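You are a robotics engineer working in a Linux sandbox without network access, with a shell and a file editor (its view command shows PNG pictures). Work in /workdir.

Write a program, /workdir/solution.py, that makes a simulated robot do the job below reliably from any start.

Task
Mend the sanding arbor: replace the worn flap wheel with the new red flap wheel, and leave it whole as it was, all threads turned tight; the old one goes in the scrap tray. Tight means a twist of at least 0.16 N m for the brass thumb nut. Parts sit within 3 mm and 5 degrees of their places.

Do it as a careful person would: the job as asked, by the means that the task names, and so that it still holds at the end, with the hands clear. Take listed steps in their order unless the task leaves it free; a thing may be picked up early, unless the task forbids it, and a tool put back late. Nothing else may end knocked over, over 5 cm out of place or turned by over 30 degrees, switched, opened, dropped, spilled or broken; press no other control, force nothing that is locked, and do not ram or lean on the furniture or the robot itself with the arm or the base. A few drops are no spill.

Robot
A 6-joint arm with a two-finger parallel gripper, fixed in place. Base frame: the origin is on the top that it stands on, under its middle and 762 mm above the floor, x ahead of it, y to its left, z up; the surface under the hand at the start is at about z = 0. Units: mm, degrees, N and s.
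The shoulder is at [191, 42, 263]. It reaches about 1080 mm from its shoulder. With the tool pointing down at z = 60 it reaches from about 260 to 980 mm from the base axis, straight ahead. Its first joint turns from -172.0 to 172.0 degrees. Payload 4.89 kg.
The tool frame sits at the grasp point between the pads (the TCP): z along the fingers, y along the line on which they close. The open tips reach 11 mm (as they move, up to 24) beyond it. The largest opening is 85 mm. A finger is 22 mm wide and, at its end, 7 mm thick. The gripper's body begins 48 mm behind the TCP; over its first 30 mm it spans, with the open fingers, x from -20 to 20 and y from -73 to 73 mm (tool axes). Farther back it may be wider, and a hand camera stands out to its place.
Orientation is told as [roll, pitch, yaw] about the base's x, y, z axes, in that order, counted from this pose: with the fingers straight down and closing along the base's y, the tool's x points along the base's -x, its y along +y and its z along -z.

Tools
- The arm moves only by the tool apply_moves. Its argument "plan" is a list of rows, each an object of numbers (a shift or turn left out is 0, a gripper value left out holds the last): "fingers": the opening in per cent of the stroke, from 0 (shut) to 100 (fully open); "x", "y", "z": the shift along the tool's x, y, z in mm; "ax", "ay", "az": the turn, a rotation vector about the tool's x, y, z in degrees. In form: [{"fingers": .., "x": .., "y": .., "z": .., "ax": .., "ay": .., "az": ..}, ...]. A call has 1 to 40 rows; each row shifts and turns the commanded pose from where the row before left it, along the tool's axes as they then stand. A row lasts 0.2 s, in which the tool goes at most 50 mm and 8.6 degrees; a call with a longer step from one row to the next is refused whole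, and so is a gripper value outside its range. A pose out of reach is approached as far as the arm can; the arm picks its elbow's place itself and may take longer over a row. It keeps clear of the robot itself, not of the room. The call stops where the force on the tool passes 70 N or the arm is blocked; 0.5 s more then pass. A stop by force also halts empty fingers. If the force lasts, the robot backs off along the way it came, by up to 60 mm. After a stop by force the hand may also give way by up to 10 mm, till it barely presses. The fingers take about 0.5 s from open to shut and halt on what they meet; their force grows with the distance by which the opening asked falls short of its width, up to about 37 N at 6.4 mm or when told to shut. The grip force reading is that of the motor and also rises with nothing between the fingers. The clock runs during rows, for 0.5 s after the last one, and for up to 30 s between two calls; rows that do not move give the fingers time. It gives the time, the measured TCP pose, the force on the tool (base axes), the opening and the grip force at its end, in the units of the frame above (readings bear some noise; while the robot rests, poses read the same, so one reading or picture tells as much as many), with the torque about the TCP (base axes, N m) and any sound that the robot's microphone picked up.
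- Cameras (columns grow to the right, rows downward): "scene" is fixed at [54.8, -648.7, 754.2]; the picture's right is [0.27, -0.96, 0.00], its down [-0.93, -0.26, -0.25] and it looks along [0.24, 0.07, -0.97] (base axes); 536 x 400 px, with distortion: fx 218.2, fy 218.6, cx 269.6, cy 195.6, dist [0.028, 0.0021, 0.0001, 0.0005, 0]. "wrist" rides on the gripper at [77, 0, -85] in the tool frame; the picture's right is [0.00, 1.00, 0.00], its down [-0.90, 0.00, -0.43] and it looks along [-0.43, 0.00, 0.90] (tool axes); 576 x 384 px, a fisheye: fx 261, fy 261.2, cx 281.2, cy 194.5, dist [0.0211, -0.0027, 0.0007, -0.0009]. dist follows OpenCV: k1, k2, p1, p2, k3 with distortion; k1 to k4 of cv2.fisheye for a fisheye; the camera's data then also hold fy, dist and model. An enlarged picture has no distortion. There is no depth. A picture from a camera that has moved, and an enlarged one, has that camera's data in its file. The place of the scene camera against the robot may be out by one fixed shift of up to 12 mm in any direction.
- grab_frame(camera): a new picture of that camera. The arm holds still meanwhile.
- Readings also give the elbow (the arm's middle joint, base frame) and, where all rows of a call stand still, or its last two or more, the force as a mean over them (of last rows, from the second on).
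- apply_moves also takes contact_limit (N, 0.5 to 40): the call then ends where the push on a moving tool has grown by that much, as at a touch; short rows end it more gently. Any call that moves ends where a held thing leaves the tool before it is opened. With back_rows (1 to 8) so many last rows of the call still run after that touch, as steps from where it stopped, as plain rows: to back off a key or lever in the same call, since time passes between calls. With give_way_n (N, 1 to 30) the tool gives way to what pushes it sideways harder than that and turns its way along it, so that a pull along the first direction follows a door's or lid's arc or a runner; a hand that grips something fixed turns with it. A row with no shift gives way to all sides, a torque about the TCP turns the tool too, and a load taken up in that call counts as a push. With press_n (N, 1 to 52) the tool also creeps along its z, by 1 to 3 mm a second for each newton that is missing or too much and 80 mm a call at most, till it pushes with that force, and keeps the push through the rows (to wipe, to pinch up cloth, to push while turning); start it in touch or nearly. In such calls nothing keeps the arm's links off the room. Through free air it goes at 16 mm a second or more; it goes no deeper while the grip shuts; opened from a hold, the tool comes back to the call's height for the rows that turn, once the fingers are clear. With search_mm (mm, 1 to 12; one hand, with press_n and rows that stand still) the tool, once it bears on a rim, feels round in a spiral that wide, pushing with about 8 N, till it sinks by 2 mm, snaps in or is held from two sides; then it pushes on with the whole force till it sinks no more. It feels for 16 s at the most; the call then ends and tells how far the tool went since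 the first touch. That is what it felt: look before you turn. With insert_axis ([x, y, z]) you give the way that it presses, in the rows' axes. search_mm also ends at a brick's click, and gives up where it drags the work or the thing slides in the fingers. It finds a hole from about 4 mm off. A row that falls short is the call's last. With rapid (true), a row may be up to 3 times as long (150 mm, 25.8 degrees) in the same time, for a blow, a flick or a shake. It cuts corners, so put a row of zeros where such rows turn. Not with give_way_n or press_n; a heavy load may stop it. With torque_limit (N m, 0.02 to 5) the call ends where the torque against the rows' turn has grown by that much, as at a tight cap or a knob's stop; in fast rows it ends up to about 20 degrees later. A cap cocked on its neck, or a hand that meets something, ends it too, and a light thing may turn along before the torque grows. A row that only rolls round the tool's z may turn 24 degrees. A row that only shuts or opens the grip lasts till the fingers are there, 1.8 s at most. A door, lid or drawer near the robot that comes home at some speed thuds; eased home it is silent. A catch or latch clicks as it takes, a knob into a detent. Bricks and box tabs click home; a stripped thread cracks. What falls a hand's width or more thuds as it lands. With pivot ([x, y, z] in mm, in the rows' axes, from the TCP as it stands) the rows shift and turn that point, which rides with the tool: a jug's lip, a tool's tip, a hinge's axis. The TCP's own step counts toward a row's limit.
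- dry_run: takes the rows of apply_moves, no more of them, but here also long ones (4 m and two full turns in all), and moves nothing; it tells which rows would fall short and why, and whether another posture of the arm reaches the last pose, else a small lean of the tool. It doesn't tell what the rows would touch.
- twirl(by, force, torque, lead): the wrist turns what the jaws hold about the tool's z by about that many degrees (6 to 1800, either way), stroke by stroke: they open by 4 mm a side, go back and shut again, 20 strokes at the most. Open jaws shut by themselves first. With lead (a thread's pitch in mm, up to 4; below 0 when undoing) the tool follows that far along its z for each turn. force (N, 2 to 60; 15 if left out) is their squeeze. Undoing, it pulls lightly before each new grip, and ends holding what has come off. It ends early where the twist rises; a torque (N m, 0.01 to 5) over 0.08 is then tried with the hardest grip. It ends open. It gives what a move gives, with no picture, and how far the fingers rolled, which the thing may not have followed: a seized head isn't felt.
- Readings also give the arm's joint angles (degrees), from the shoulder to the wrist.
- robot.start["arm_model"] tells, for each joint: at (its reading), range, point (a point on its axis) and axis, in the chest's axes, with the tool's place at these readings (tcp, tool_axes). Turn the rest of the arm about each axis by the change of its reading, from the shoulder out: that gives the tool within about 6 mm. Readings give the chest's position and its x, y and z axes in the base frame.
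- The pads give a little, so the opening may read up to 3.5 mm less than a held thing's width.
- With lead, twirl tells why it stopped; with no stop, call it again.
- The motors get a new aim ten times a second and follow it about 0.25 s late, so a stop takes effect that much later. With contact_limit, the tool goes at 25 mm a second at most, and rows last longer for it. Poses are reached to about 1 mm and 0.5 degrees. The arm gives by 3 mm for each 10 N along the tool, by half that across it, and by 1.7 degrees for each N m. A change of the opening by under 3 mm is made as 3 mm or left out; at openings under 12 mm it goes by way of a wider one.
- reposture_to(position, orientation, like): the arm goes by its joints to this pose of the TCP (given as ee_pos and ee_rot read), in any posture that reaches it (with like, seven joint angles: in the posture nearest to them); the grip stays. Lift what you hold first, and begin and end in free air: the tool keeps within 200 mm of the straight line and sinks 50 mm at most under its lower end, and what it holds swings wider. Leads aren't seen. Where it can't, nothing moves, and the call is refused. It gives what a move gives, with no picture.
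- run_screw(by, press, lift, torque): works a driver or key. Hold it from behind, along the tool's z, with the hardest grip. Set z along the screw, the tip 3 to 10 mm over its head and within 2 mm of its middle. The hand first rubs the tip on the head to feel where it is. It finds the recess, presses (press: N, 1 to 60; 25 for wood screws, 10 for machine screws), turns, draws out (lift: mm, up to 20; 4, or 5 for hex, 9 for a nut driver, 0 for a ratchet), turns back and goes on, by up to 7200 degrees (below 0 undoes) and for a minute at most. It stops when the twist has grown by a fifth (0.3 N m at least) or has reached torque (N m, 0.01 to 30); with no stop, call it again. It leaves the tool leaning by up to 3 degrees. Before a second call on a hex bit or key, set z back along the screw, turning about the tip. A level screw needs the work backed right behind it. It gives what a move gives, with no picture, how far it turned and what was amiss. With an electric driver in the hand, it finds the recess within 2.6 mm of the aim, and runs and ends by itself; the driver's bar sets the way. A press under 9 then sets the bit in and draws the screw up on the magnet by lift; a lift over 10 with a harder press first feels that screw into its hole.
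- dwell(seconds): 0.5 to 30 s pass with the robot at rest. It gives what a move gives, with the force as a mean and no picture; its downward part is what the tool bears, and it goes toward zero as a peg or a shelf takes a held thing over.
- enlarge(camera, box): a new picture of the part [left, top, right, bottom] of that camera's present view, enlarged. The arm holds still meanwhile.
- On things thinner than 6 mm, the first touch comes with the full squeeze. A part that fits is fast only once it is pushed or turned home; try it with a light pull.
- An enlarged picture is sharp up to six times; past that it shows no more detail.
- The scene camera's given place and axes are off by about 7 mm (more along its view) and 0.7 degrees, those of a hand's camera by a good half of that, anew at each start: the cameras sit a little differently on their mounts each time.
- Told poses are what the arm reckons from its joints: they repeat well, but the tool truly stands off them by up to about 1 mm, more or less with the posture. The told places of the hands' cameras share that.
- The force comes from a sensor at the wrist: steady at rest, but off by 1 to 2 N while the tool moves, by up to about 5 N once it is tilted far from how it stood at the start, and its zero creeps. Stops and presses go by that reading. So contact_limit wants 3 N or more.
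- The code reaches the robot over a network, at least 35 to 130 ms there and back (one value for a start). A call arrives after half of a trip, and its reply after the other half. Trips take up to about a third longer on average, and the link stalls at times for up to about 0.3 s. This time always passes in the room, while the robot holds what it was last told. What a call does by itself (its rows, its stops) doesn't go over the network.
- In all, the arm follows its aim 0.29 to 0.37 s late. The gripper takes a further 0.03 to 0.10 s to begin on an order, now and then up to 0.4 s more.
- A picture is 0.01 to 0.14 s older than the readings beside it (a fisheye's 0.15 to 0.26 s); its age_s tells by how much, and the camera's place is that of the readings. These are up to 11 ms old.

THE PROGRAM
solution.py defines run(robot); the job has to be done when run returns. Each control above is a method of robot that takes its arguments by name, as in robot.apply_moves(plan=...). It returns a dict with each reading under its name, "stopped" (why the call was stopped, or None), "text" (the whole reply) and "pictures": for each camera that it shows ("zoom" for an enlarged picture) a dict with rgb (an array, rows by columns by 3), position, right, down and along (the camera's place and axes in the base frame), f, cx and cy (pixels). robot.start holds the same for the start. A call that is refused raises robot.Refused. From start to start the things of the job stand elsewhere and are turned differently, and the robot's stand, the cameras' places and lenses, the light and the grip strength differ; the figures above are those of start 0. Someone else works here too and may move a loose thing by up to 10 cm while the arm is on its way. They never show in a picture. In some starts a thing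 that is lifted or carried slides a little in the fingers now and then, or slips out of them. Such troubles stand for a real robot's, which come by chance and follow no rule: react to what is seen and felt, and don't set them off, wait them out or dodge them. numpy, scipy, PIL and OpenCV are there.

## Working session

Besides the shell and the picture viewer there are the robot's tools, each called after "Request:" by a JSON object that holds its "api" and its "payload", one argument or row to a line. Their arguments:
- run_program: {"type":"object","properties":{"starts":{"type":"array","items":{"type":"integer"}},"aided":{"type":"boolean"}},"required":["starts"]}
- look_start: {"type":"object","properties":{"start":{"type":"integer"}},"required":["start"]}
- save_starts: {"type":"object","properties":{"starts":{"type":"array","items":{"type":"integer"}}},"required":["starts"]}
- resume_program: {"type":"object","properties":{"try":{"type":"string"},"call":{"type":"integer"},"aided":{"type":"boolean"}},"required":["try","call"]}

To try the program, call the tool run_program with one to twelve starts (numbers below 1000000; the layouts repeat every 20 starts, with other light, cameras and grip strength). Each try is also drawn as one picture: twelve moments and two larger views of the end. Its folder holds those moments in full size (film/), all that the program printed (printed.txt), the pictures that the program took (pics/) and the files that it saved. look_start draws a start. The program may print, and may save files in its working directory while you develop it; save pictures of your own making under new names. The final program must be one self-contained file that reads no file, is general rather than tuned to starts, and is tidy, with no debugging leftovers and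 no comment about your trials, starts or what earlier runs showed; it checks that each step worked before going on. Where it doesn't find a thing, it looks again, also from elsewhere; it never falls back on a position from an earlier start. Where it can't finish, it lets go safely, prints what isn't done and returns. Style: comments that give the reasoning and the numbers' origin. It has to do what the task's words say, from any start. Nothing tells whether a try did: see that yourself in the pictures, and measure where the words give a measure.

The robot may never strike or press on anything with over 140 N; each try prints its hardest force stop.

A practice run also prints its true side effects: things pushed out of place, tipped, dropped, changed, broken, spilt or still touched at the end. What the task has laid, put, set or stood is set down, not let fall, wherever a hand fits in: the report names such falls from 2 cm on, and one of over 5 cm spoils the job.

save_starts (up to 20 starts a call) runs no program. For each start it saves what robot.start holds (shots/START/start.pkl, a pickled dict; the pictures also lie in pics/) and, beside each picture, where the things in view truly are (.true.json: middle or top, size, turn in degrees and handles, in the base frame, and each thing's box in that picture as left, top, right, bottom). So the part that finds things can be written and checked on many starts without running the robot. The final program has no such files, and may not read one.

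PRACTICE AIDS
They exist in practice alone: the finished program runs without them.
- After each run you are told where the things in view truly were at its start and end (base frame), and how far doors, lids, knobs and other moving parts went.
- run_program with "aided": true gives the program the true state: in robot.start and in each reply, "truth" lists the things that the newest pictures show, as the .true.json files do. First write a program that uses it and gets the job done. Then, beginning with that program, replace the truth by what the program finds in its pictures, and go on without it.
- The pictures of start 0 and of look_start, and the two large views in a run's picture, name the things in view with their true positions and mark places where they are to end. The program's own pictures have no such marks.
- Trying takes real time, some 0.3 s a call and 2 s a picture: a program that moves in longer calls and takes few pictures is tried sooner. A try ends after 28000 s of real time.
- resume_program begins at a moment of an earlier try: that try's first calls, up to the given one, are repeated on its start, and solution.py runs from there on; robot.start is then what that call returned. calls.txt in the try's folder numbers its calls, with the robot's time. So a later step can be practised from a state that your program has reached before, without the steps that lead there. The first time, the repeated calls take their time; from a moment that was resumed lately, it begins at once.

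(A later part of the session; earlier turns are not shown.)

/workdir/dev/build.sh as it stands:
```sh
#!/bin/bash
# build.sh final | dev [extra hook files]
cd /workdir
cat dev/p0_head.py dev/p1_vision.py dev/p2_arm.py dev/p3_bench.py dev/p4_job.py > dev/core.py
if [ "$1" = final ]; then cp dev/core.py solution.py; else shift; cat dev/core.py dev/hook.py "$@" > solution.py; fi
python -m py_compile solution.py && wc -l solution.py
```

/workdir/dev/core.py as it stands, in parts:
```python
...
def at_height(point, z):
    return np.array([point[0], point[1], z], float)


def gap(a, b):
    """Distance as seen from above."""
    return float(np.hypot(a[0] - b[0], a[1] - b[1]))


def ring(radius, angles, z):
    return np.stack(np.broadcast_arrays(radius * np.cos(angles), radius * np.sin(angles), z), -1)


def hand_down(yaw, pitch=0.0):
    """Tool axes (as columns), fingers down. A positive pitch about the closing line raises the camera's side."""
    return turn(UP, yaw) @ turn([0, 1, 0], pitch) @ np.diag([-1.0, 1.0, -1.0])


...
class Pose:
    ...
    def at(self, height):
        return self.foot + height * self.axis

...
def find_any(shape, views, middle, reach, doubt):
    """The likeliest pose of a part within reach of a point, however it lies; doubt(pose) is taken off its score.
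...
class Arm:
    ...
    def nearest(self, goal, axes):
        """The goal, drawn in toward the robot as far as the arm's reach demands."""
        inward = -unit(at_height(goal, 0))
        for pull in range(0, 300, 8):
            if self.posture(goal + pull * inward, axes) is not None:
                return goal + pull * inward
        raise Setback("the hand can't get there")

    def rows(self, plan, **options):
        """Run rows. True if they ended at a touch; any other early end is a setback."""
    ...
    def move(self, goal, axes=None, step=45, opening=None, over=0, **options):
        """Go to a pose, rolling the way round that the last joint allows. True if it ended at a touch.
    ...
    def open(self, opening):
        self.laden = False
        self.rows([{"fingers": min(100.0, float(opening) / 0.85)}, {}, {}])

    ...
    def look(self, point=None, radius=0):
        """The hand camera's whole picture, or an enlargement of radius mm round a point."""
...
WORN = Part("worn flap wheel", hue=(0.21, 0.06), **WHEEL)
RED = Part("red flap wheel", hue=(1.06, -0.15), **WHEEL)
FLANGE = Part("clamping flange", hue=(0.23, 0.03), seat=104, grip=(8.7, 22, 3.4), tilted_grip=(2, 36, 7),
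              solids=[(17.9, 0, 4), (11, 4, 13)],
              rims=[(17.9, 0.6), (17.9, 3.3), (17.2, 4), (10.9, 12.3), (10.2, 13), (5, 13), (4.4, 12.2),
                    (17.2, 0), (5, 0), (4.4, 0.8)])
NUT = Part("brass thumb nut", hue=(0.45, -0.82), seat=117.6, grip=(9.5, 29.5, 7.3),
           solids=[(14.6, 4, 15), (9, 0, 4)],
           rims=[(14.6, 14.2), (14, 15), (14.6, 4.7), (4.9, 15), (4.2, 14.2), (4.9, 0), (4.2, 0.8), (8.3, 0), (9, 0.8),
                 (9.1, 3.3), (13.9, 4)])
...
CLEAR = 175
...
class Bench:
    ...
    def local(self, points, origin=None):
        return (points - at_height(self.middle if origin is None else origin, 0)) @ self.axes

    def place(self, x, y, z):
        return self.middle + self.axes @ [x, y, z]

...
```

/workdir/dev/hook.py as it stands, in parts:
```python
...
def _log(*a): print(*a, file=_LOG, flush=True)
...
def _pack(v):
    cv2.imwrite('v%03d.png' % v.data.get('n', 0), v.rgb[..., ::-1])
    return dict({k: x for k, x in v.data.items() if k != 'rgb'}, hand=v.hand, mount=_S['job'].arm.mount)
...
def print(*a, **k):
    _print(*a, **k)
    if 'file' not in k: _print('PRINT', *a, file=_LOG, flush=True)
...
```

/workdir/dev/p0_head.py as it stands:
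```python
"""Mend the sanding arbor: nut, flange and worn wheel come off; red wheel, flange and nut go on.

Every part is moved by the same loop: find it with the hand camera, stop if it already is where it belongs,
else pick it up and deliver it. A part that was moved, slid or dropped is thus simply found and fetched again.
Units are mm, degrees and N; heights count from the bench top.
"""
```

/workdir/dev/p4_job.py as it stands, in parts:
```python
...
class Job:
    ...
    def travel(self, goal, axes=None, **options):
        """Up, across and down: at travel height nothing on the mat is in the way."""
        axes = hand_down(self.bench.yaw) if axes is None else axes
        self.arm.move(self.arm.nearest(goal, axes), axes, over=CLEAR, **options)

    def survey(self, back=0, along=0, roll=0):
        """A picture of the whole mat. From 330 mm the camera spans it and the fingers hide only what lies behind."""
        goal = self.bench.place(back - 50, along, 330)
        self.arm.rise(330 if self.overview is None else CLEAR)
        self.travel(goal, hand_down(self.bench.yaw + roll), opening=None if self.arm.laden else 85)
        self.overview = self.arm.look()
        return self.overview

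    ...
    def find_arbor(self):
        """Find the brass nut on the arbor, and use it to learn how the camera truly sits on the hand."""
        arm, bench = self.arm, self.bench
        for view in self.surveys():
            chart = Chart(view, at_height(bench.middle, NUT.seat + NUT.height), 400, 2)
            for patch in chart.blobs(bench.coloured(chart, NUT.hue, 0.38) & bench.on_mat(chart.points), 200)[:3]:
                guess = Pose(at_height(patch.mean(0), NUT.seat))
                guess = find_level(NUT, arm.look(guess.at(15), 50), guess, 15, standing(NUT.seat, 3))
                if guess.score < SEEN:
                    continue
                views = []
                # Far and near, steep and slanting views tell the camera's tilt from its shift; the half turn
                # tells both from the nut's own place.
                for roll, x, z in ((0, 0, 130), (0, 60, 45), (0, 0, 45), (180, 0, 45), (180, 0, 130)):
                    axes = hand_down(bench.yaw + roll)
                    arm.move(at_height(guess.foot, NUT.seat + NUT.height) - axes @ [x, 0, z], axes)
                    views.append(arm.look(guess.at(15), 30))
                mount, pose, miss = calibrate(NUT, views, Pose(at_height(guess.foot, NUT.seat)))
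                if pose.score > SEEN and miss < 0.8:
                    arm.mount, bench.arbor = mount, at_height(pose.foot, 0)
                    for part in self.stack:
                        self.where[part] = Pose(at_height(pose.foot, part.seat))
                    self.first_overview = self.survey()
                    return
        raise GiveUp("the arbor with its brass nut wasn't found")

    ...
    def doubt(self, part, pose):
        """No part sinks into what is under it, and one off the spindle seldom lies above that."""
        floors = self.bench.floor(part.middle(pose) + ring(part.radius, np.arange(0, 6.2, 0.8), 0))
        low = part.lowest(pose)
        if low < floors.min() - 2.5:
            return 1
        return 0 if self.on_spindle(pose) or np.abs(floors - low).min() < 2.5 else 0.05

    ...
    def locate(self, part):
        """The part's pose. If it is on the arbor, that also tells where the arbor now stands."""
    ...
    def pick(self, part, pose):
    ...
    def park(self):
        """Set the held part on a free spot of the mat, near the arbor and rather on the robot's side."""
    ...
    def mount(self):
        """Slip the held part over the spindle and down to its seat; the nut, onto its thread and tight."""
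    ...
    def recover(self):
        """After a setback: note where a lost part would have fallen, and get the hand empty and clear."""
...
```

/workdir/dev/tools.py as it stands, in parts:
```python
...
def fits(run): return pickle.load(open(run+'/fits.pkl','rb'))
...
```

View /tmp/a.png

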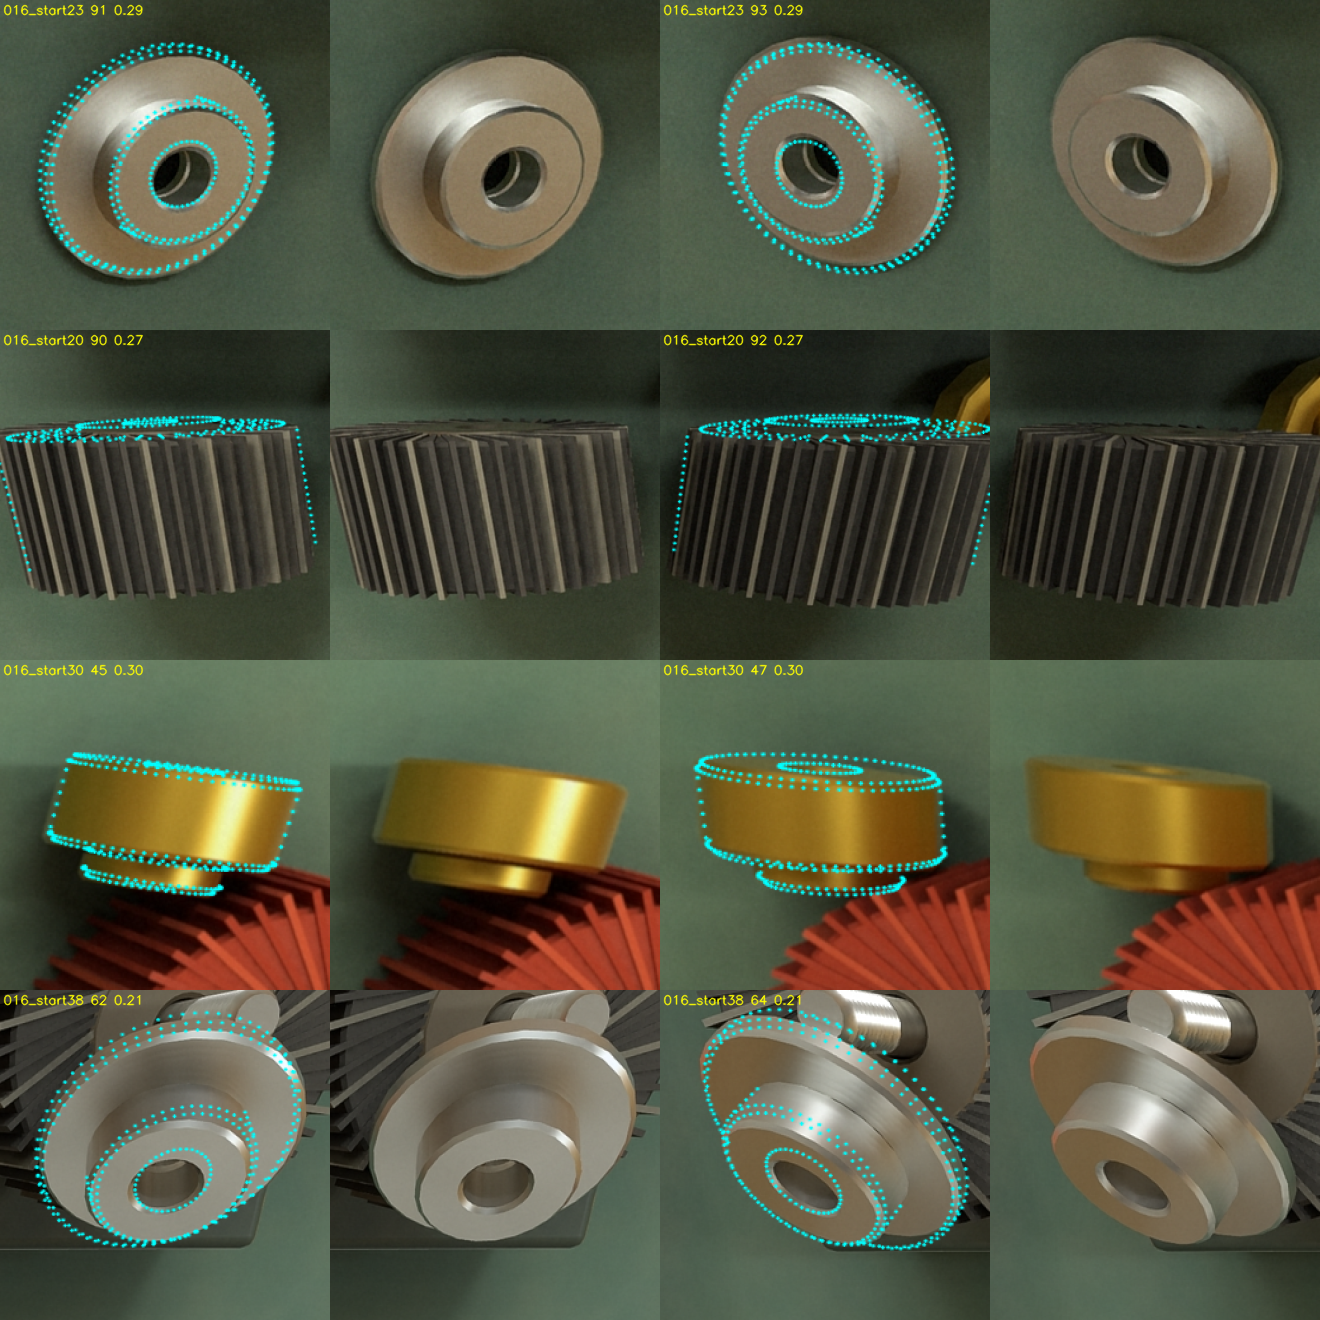

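```bash
cd /workdir && grep -H "CAL" runs/01[3-6]*/log.txt | cut -c1-170; echo; grep -l "slipped\|left the tool" runs/*/log.txt runs/*/printed.txt 2>/dev/null | tr '\n' ' '; echo; for f in $(grep -l "left the tool" runs/01[0-6]*/log.txt); do echo "== $f"; grep -B2 -A0 "left the tool" $f | grep -v FIT | cut -c1-200; done | head -90
```

```text
runs/013_start0/log.txt:    CAL [-1.36 0.85 -1.23 0.05 0.17 0.11] [144.8 -719.9 117.6] 0.75 miss 0.08 TRUE [145 -720 125] y-90 t0
runs/013_start1/log.txt:    CAL [2.07 2.77 -8.77 0.12 0.29 0.19] [194.8 -620.4 117.6] 0.76 miss 0.12 TRUE [195 -620 125] y-90 t0
runs/013_start2/log.txt:    CAL [-1.29 0.46 -1.79 0.14 0.01 -0.21] [244.2 -720.0 117.6] 0.73 miss 0.09 TRUE [245 -720 125] y-90 t0
runs/013_start3/log.txt:    CAL [-2.11 -3.06 -10.08 0.20 -0.34 0.27] [195.5 -669.7 117.6] 0.74 miss 0.10 TRUE [195 -670 125] y-90 t0
runs/013_start4/log.txt:    CAL [0.57 -1.81 -2.54 -0.18 -0.10 -0.00] [195.3 -669.9 117.6] 0.75 miss 0.10 TRUE [195 -670 125] y-90 t0
runs/013_start5/log.txt:    CAL [0.98 0.12 1.37 0.86 -0.24 0.13] [195.0 -669.5 117.6] 0.74 miss 0.04 TRUE [195 -670 125] y-90 t0
runs/014_start16/log.txt:    CAL [2.98 1.61 0.61 -0.24 -0.22 0.45] [195.1 -570.3 117.6] 0.68 miss 0.17 TRUE [195 -570 125] y-90 t0
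runs/014_start2/log.txt:    CAL [-1.35 0.54 -2.04 0.14 0.05 -0.36] [244.2 -719.9 117.6] 0.72 miss 0.14 TRUE [245 -720 125] y-90 t0
runs/014_start3/log.txt:    CAL [-2.48 -3.21 -9.86 0.19 -0.27 0.31] [195.5 -669.9 117.6] 0.74 miss 0.08 TRUE [195 -670 125] y-90 t0
runs/014_start5/log.txt:    CAL [1.00 -0.21 1.67 0.75 -0.24 0.16] [195.1 -669.5 117.6] 0.74 miss 0.14 TRUE [195 -670 125] y-90 t0
runs/015_start12/log.txt:    CAL [0.57 -2.14 4.56 0.22 -0.22 -0.08] [95.0 -720.1 117.6] 0.75 miss 0.11 TRUE [95 -720 125] y-90 t0
runs/015_start18/log.txt:    CAL [1.43 -0.93 -2.14 0.12 0.12 -0.31] [265.6 611.5 117.6] 0.70 miss 0.19 TRUE [265 612 125] y45 t0
runs/015_start2/log.txt:    CAL [-1.37 0.54 -1.99 0.14 0.05 -0.27] [244.2 -719.9 117.6] 0.73 miss 0.07 TRUE [245 -720 125] y-90 t0
runs/015_start4/log.txt:    CAL [0.52 -1.58 -3.28 -0.10 -0.12 0.18] [195.2 -669.8 117.6] 0.74 miss 0.10 TRUE [195 -670 125] y-90 t0
runs/015_start5/log.txt:    CAL [0.84 -0.25 1.76 0.75 -0.16 0.23] [195.1 -669.4 117.6] 0.74 miss 0.13 TRUE [195 -670 125] y-90 t0
runs/015_start6/log.txt:    CAL [-0.15 3.46 4.51 -0.21 -0.38 0.25] [195.2 -670.7 117.6] 0.75 miss 0.05 TRUE [195 -670 125] y-90 t0
runs/015_start7/log.txt:    CAL [1.65 2.23 -4.58 -0.31 0.05 0.27] [195.5 -720.1 117.6] 0.74 miss 0.09 TRUE [195 -720 125] y-90 t0
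runs/015_start9/log.txt:    CAL [0.16 -1.74 0.78 0.15 0.04 -0.08] [243.9 -619.8 117.6] 0.62 miss 0.07 TRUE [245 -620 125] y-90 t0
runs/016_start20/log.txt:    CAL [-0.59 -0.57 2.40 0.50 -0.08 0.21] [144.6 -719.4 117.6] 0.69 miss 0.13 TRUE [145 -720 125] y-90 t0
runs/016_start21/log.txt:    CAL [-0.45 -0.85 -10.13 0.39 0.05 0.10] [194.4 -619.4 117.6] 0.70 miss 0.11 TRUE [195 -620 125] y-90 t0
runs/016_start23/log.txt:    CAL [0.19 1.63 -2.17 -0.12 -0.18 0.01] [195.2 -669.3 117.6] 0.67 miss 0.03 TRUE [195 -670 125] y-90 t0
runs/016_start28/log.txt:    CAL [0.87 0.06 0.34 -0.02 0.25 -0.14] [194.7 -569.7 117.6] 0.76 miss 0.10 TRUE [195 -570 125] y-90 t0
runs/016_start30/log.txt:    CAL [0.73 6.27 6.21 0.02 -0.24 -0.18] [144.7 -669.5 117.6] 0.70 miss 0.14 TRUE [145 -670 125] y-90 t0
runs/016_start38/log.txt:    CAL [1.35 5.12 -3.42 0.06 0.35 0.45] [265.1 611.7 117.6] 0.76 miss 0.13 TRUE [265 612 125] y45 t0

runs/010_start2/log.txt runs/011_start4/log.txt runs/013_start5/log.txt runs/014_start16/log.txt runs/014_start2/log.txt runs/014_start5/log.txt runs/015_start12/log.txt runs/015_start5/log.txt runs/016_start20/log.txt runs/016_start21/log.txt runs/016_start23/log.txt runs/016_start28/log.txt runs/016_start30/log.txt runs/016_start38/log.txt runs/005_start0/printed.txt runs/013_start5/printed.txt runs/014_start16/printed.txt runs/014_start2/printed.txt runs/014_start5/printed.txt runs/015_start12/printed.txt runs/015_start5/printed.txt runs/016_start20/printed.txt runs/016_start21/printed.txt runs/016_start23/printed.txt runs/016_start28/printed.txt runs/016_start30/printed.txt runs/016_start38/printed.txt 
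== runs/010_start2/log.txt
go 37.0 [-0.2  0.  -0.9] [355.8, -620.0, 69.1] [0.0, 0.1, 0.0] F [0.1, 0.2, -0.7] w 57.7 
  LOOK carry red f [356, -620, 52] 123 0 | brass [245, -720, 125] -90 0 | arbor [245, -720, 69] -90 0 | blue  [200, -530, 27] -90 0
go 38.2 [ -0.6   0.1 -13.4] [355.4, -619.9, 186.6] [-0.4, 0.0, -0.1] F [-0.6, 0.6, -0.3] w 0.0 stopped in row 3: the held thing left the tool; the commande
== runs/011_start4/log.txt
go 37.6 [-0.7  0.1  0. ] [315.3, -449.9, 200.0] [-0.2, -0.2, -0.4] F [0.3, 0.2, -0.4] w 56.3 
  LOOK carry red f [315, -450, 184] 102 0 | brass [195, -670, 125] -90 0 | blue  [150, -480, 27] -90 0 | arbor [195, -670, 69] -90 0
go 39.0 [46.8 84.4 -0.4] [241.8, -585.6, 199.6] [0.5, -0.3, 0.1] F [0.4, 0.3, 0.3] w 0.0 stopped in row 4: the held thing left the tool; the commande
== runs/013_start5/log.txt
65 284.4 apply shut<pick [194.6 -668.9 134.5] [0.0 0.3 0.0] F [0.1 0.3 0.3] Mz 0.0 w 22.1     
66 286.2 apply pick<bring [194.7 -669.1 162.8] [0.0 0.3 0.0] F [0.1 0.5 -0.4] Mz -0.01 w 0.0 contact_limit=12   stopped in row 7: the held thing left the tool 
--
80 305.0 apply shut<pick [195.3 -668.7 133.7] [-0.1 0.2 0.0] F [-0.6 0.1 0.0] Mz 0.02 w 22.1     
81 307.2 apply pick<bring [195.2 -668.6 162.7] [-0.1 0.2 0.0] F [-0.4 0.1 -1.1] Mz 0.0 w 22.1 contact_limit=12    
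82 308.4 apply pick<bring [195.4 -668.6 179.7] [0.0 -0.3 0.0] F [-0.1 0.8 -0.6] Mz 0.0 w 0.0    stopped in row 3: the held thing left the tool 
--
97 329.5 apply pick<bring [195.6 -668.6 180.5] [0.0 0.0 0.0] F [-0.5 0.7 -1.2] Mz 0.0 w 22.1     
99 331.4 apply lower_onto<park [210.0 -553.9 180.2] [0.0 0.9 0.0] F [-0.1 0.5 -0.5] Mz 0.01 w 0.0    stopped in row 5: the held thing left the tool 
== runs/014_start16/log.txt
60 290.9 apply pick<bring [195.6 -570.1 162.8] [-0.2 0.1 0.6] F [0.6 0.2 -0.5] Mz -0.01 w 22.0 contact_limit=12    
61 292.6 apply set_down<park [195.9 -569.7 175.3] [0.3 -0.2 0.6] F [0.6 0.1 -0.2] Mz -0.01 w 22.0     
62 294.1 apply set_down<park [305.7 -582.0 174.5] [-0.1 0.2 30.3] F [1.4 -0.4 0.2] Mz 0.0 w 0.0    stopped in row 6: the held thing left the tool 
== runs/014_start5/log.txt
186 477.4 apply recover<bring [194.8 -668.9 181.7] [0.3 0.1 179.9] F [-0.5 0.6 -25.1] Mz 0.01 w 29.5     
187 483.1 apply survey<recover [206.3 -669.9 328.8] [0.1 -0.2 0.0] F [-0.2 0.3 -25.0] Mz 0.0 w 29.5     
189 484.6 apply set_down<park [203.7 -648.6 301.4] [-0.2 -0.1 -11.1] F [-0.3 0.2 -1.0] Mz 0.01 w 0.0    stopped in row 2: the held thing left the tool 
== runs/015_start12/log.txt
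30 240.7 apply shut<unscrew [94.9 -719.7 150.9] [0.2 -0.1 -26.1] F [0.3 0.1 0.5] Mz 0.01 w 29.9     
31 242.8 apply sticks<unscrew [94.8 -720.5 158.0] [0.2 -0.1 -26.1] F [-0.3 -0.1 -0.7] Mz -0.02 w 29.9 contact_limit=10    
32 244.5 apply sticks<pick [94.6 -720.4 167.9] [-0.4 0.3 -26.1] F [0.1 -0.4 -0.4] Mz -0.01 w 0.0 contact_limit=10   stopped in row 5: the held thing left the tool 
== runs/015_start5/log.txt
35 245.4 apply sticks<pick [194.8 -669.6 169.0] [0.1 0.1 -24.1] F [-0.1 0.6 -1.5] Mz 0.0 w 30.0 contact_limit=10    
36 247.1 apply set_down<park [194.9 -669.3 175.1] [-0.3 -0.2 -24.6] F [-0.1 0.1 -1.1] Mz 0.0 w 30.0     
37 248.7 apply set_down<park [193.6 -558.7 175.2] [-0.1 -0.1 -60.1] F [-0.7 0.8 0.1] Mz -0.01 w 0.0    stopped in row 7: the held thing left the tool 
--
58 282.7 apply pick<bring [245.1 -573.0 54.5] [0.0 35.8 40.1] F [0.2 -1.1 -1.6] Mz -0.09 w 29.2     
60 284.6 apply set_down<park [244.8 -572.0 175.8] [-0.5 36.0 39.4] F [0.1 -0.5 -0.6] Mz -0.11 w 0.0    stopped in row 5: the held thing left the tool 
== runs/016_start23/log.txt
33 242.4 apply shut<unscrew [195.2 -668.9 151.0] [0.0 0.2 -19.4] F [0.1 -0.2 0.3] Mz -0.03 w 30.0     
34 244.5 apply sticks<unscrew [195.2 -668.9 157.5] [0.0 0.2 -19.4] F [-0.3 -0.2 -1.0] Mz -0.03 w 30.0 contact_limit=10    
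35 245.8 apply _toss<_odd_park [189.9 -658.6 175.3] [-0.1 0.0 -3.4] F [0.4 -0.6 -0.1] Mz -0.01 w 0.0    stopped in row 5: the held thing left the tool 
```

```bash
cd /workdir && python - <<'EOF'
import sys; sys.path.insert(0,'dev')
from tools import *
for r in fits('runs/016_start38'):
    if r['views'][0]['n']==62:
        for t in r['views'][0]['truth']: print(t)
EOF
grep -h "TRUE" runs/01[3-6]*/log.txt | grep "inspect" | grep -v " t0 " | awk '{print $3,$4}' | sort | uniq -c; cat runs/016_start21/calls.txt | head -30
```

```text
{'name': 'red flap wheel', 'centre': [84.0, 552.0, 27.0], 'size': [58.0, 57.0, 30.0], 'yaw': -122.0, 'tilt': 0, 'foot_top_z': [12.0, 42.0]}
{'name': 'clamping flange', 'centre': [257.0, 628.0, 120.0], 'size': [36.0, 34.0, 13.0], 'yaw': -4.0, 'tilt': 40, 'foot_top_z': [99.0, 141.0]}
{'name': 'brass thumb nut', 'centre': [322.0, 588.0, 20.0], 'size': [30.0, 30.0, 15.0], 'yaw': -52.0, 'tilt': 0, 'foot_top_z': [12.0, 27.0]}
{'name': 'worn flap wheel', 'centre': [265.0, 611.0, 89.0], 'size': [58.0, 57.0, 30.0], 'yaw': 45.0, 'tilt': 0, 'foot_top_z': [74.0, 104.0]}
{'name': 'scrap tray', 'top': [410.0, 757.0, 16.0], 'size': [134.0, 134.0], 'yaw': 45.0}
{'name': 'arbor holder', 'centre': [265.0, 611.0, 69.0], 'size': [100.0, 80.0, 113.0], 'yaw': 45.0, 'tilt': 0, 'foot_top_z': [12.0, 125.0]}
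{'name': 'flap wheel board', 'centre': [226.0, 650.0, 15.0], 'size': [620.0, 300.0, 30.0], 'yaw': 45.0, 'tilt': 0, 'foot_top_z': [0.0, 30.0]}
{'name': 'scrap tray', 'centre': [410.0, 757.0, 30.0], 'size': [140.0, 140.0, 35.0], 'yaw': 45.0, 'tilt': 0, 'foot_top_z': [12.0, 47.0]}
{'name': 'flap wheel leaflet', 'centre': [57.0, 820.0, 143.0], 'size': [420.0, 145.0, 287.0], 'yaw': 45.0, 'tilt': 0, 'foot_top_z': [0.0, 287.0]}
{'name': 'blue flap wheel', 'centre': [163.0, 445.0, 27.0], 'size': [58.0, 57.0, 30.0], 'yaw': 45.0, 'tilt': 0, 'foot_top_z': [12.0, 42.0]}
     43 brass thumb
     65 clamping flange
      2 red flap
     68 worn flap
1 2.0 s apply_moves
2 2.0 s grab_frame
3 3.4 s apply_moves
4 3.5 s grab_frame
5 3.6 s enlarge
6 5.3 s apply_moves
7 5.3 s enlarge
8 7.1 s apply_moves
9 7.1 s enlarge
10 8.6 s apply_moves
11 8.7 s enlarge
12 14.4 s apply_moves
13 14.4 s enlarge
14 16.0 s apply_moves
15 16.0 s enlarge
16 23.1 s apply_moves
17 23.2 s grab_frame
18 25.1 s apply_moves
19 25.2 s enlarge
20 26.9 s apply_moves
21 26.9 s enlarge
22 30.3 s apply_moves
23 30.3 s enlarge
24 31.8 s apply_moves
25 33.1 s apply_moves
26 34.4 s apply_moves
27 36.9 s apply_moves
28 37.0 s enlarge
29 111.6 s twirl
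30 178.2 s twirl
```

```bash
cd /workdir && cp -r dev dev_bak_017 && python - <<'EOF'
import re
p='dev/p4_job.py'; s=open(p).read()
old=s[s.index("                # Far and near, steep"):s.index("                mount, pose, miss = calibrate")]
new='''                # Far and near, steep and slanting views tell the camera's tilt from its shift, views from both sides
                # tell its roll, and the half turn tells all these from the nut's own place.
                for roll, *offset in ((0, 0, 100, 130), (0, 0, -100, 130), (0, 0, 0, 130), (0, 60, 0, 45), (0, 0, 0, 45),
                                      (180, 0, 0, 45), (180, 0, 0, 130)):
                    axes = hand_down(bench.yaw + roll)
                    arm.move(arm.nearest(at_height(guess.foot, NUT.seat + NUT.height) - axes @ offset, axes), axes)
                    views.append(arm.look(guess.at(15), 30))
'''
s=s.replace(old,new); open(p,'w').write(s)
EOF
cat > dev/h_data.py <<'EOF'

# ---- dev: collect pictures of tossed parts
import random as _rnd
_DATA = []
def _truth_of(s, part):
    for k in range(4):
        s.survey(*((0, 0, 0), (20, 0, 180), (-50, 150, 0), (-50, -150, 0))[k])
        for t in s.overview.data['truth']:
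            if t['name'] == part.name: return t
def _toss(s, r):
    arm, b, part = s.arm, s.bench, s.held
    mode = r.choice(['flip', 'flip', 'edge', 'edge', 'fling'])
    if mode == 'flip':
        axes = hand_down(b.yaw + 180, r.uniform(50, 75)); spot = b.arbor + b.axes @ [r.uniform(60, 110), r.uniform(-60, 100), r.uniform(185, 200)]
    else:
        axes = hand_down(b.yaw + r.uniform(-60, 60)); spot = b.arbor + ring(r.uniform(4, 50), r.uniform(0, 6.28), 175)
    s.travel(spot, axes)
    way = ring(30, r.uniform(0, 6.28), 0) @ axes if mode == 'fling' else np.zeros(3)
    row = dict(zip('xyz', map(float, way)))
    _log('TOSS', mode, part.name)
    arm.laden = False; s.held = None
    arm.robot.apply_moves(plan=[dict(row, fingers=min(100., (arm.opening + 15) / .85)), row, {}, {}])
    arm.rows([{}] * 8)
def _sample(s, part, r):
    arm, bench = s.arm, s.bench
    t = _truth_of(s, part)
    if not t: return None
    rec = dict(part=part.name, truth=t, all=s.overview.data['truth'], surveys=[_pack(s.survey(*p)) for p in ((0, 0, 0), (20, 0, 180))], stack=[p.name for p in s.stack])
    middle = np.array(t['centre']) + [r.uniform(-8, 8), r.uniform(-8, 8), r.uniform(-5, 5)]
    axes, height = hand_down(bench.yaw), CLEAR + 15
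    rise = height - arm.eye[2] - middle[2]; views = []
    for slant in ((-0.15, 0.45), (-0.55, 0), (-0.15, -0.45), (0.3, 0)):
        x, y, _ = bench.local(middle - axes @ arm.eye) + rise * np.r_[slant, 0]
        s.travel(arm.nearest(bench.place(min(x, bench.half[0] - 60), y, height), axes), opening=85)
        views.append(arm.look(middle, part.radius + 35))
    rec.update(middle=middle, views=[_pack(v) for v in views], bench=vars(bench).copy(), refs=_S['refs'])
    _DATA.append(rec); _pk.dump(_DATA, open('data.pkl', 'wb'))
    pose = find_any(part, views, middle, 16, lambda pose: s.doubt(part, pose))
    s.where[part] = pose
    if np.linalg.norm(part.middle(pose) - t['centre']) < 4 and abs(pose.tilt - t['tilt']) % 180 < 10 or part.flaps and abs(180 - pose.tilt - t['tilt']) < 10: return pose
def _collect(s):
    r = _rnd.Random(int(s.arm.mount[0] * 1e4))
    _S['refs'] = [_pack(s.survey(*p)) for p in ((0, 0, 0), (20, 0, 180))]
    for part in (NUT, FLANGE, WORN, RED):
        try:
            pose = s.locate(part) if part is not WORN or FLANGE not in s.stack else None
        except GiveUp: pose = None
        for k in range(3 if part in (NUT, FLANGE) else 2):
            if not pose: break
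            try:
                s.pick(part, pose); _toss(s, r)
            except Setback as e:
                print('setback', e)
                if s.held and s.arm.laden: s.recover()
                s.held = None; s.arm.open(60); s.arm.rise(CLEAR)
            pose = _sample(s, part, r)
        if part is not RED and gap(s.where[part].foot, s.bench.arbor) < 35 and s.where[part].foot[2] > 70:
            try: s.pick(part, s.where[part]); s.park()
            except Setback as e: print('setback', e); return
_steps = Job.steps
Job.steps = lambda s: _steps(s)[:2] + [('collect', lambda: _collect(s))]
EOF
dev/build.sh dev dev/h_data.py
```

```text
1405 solution.py
```

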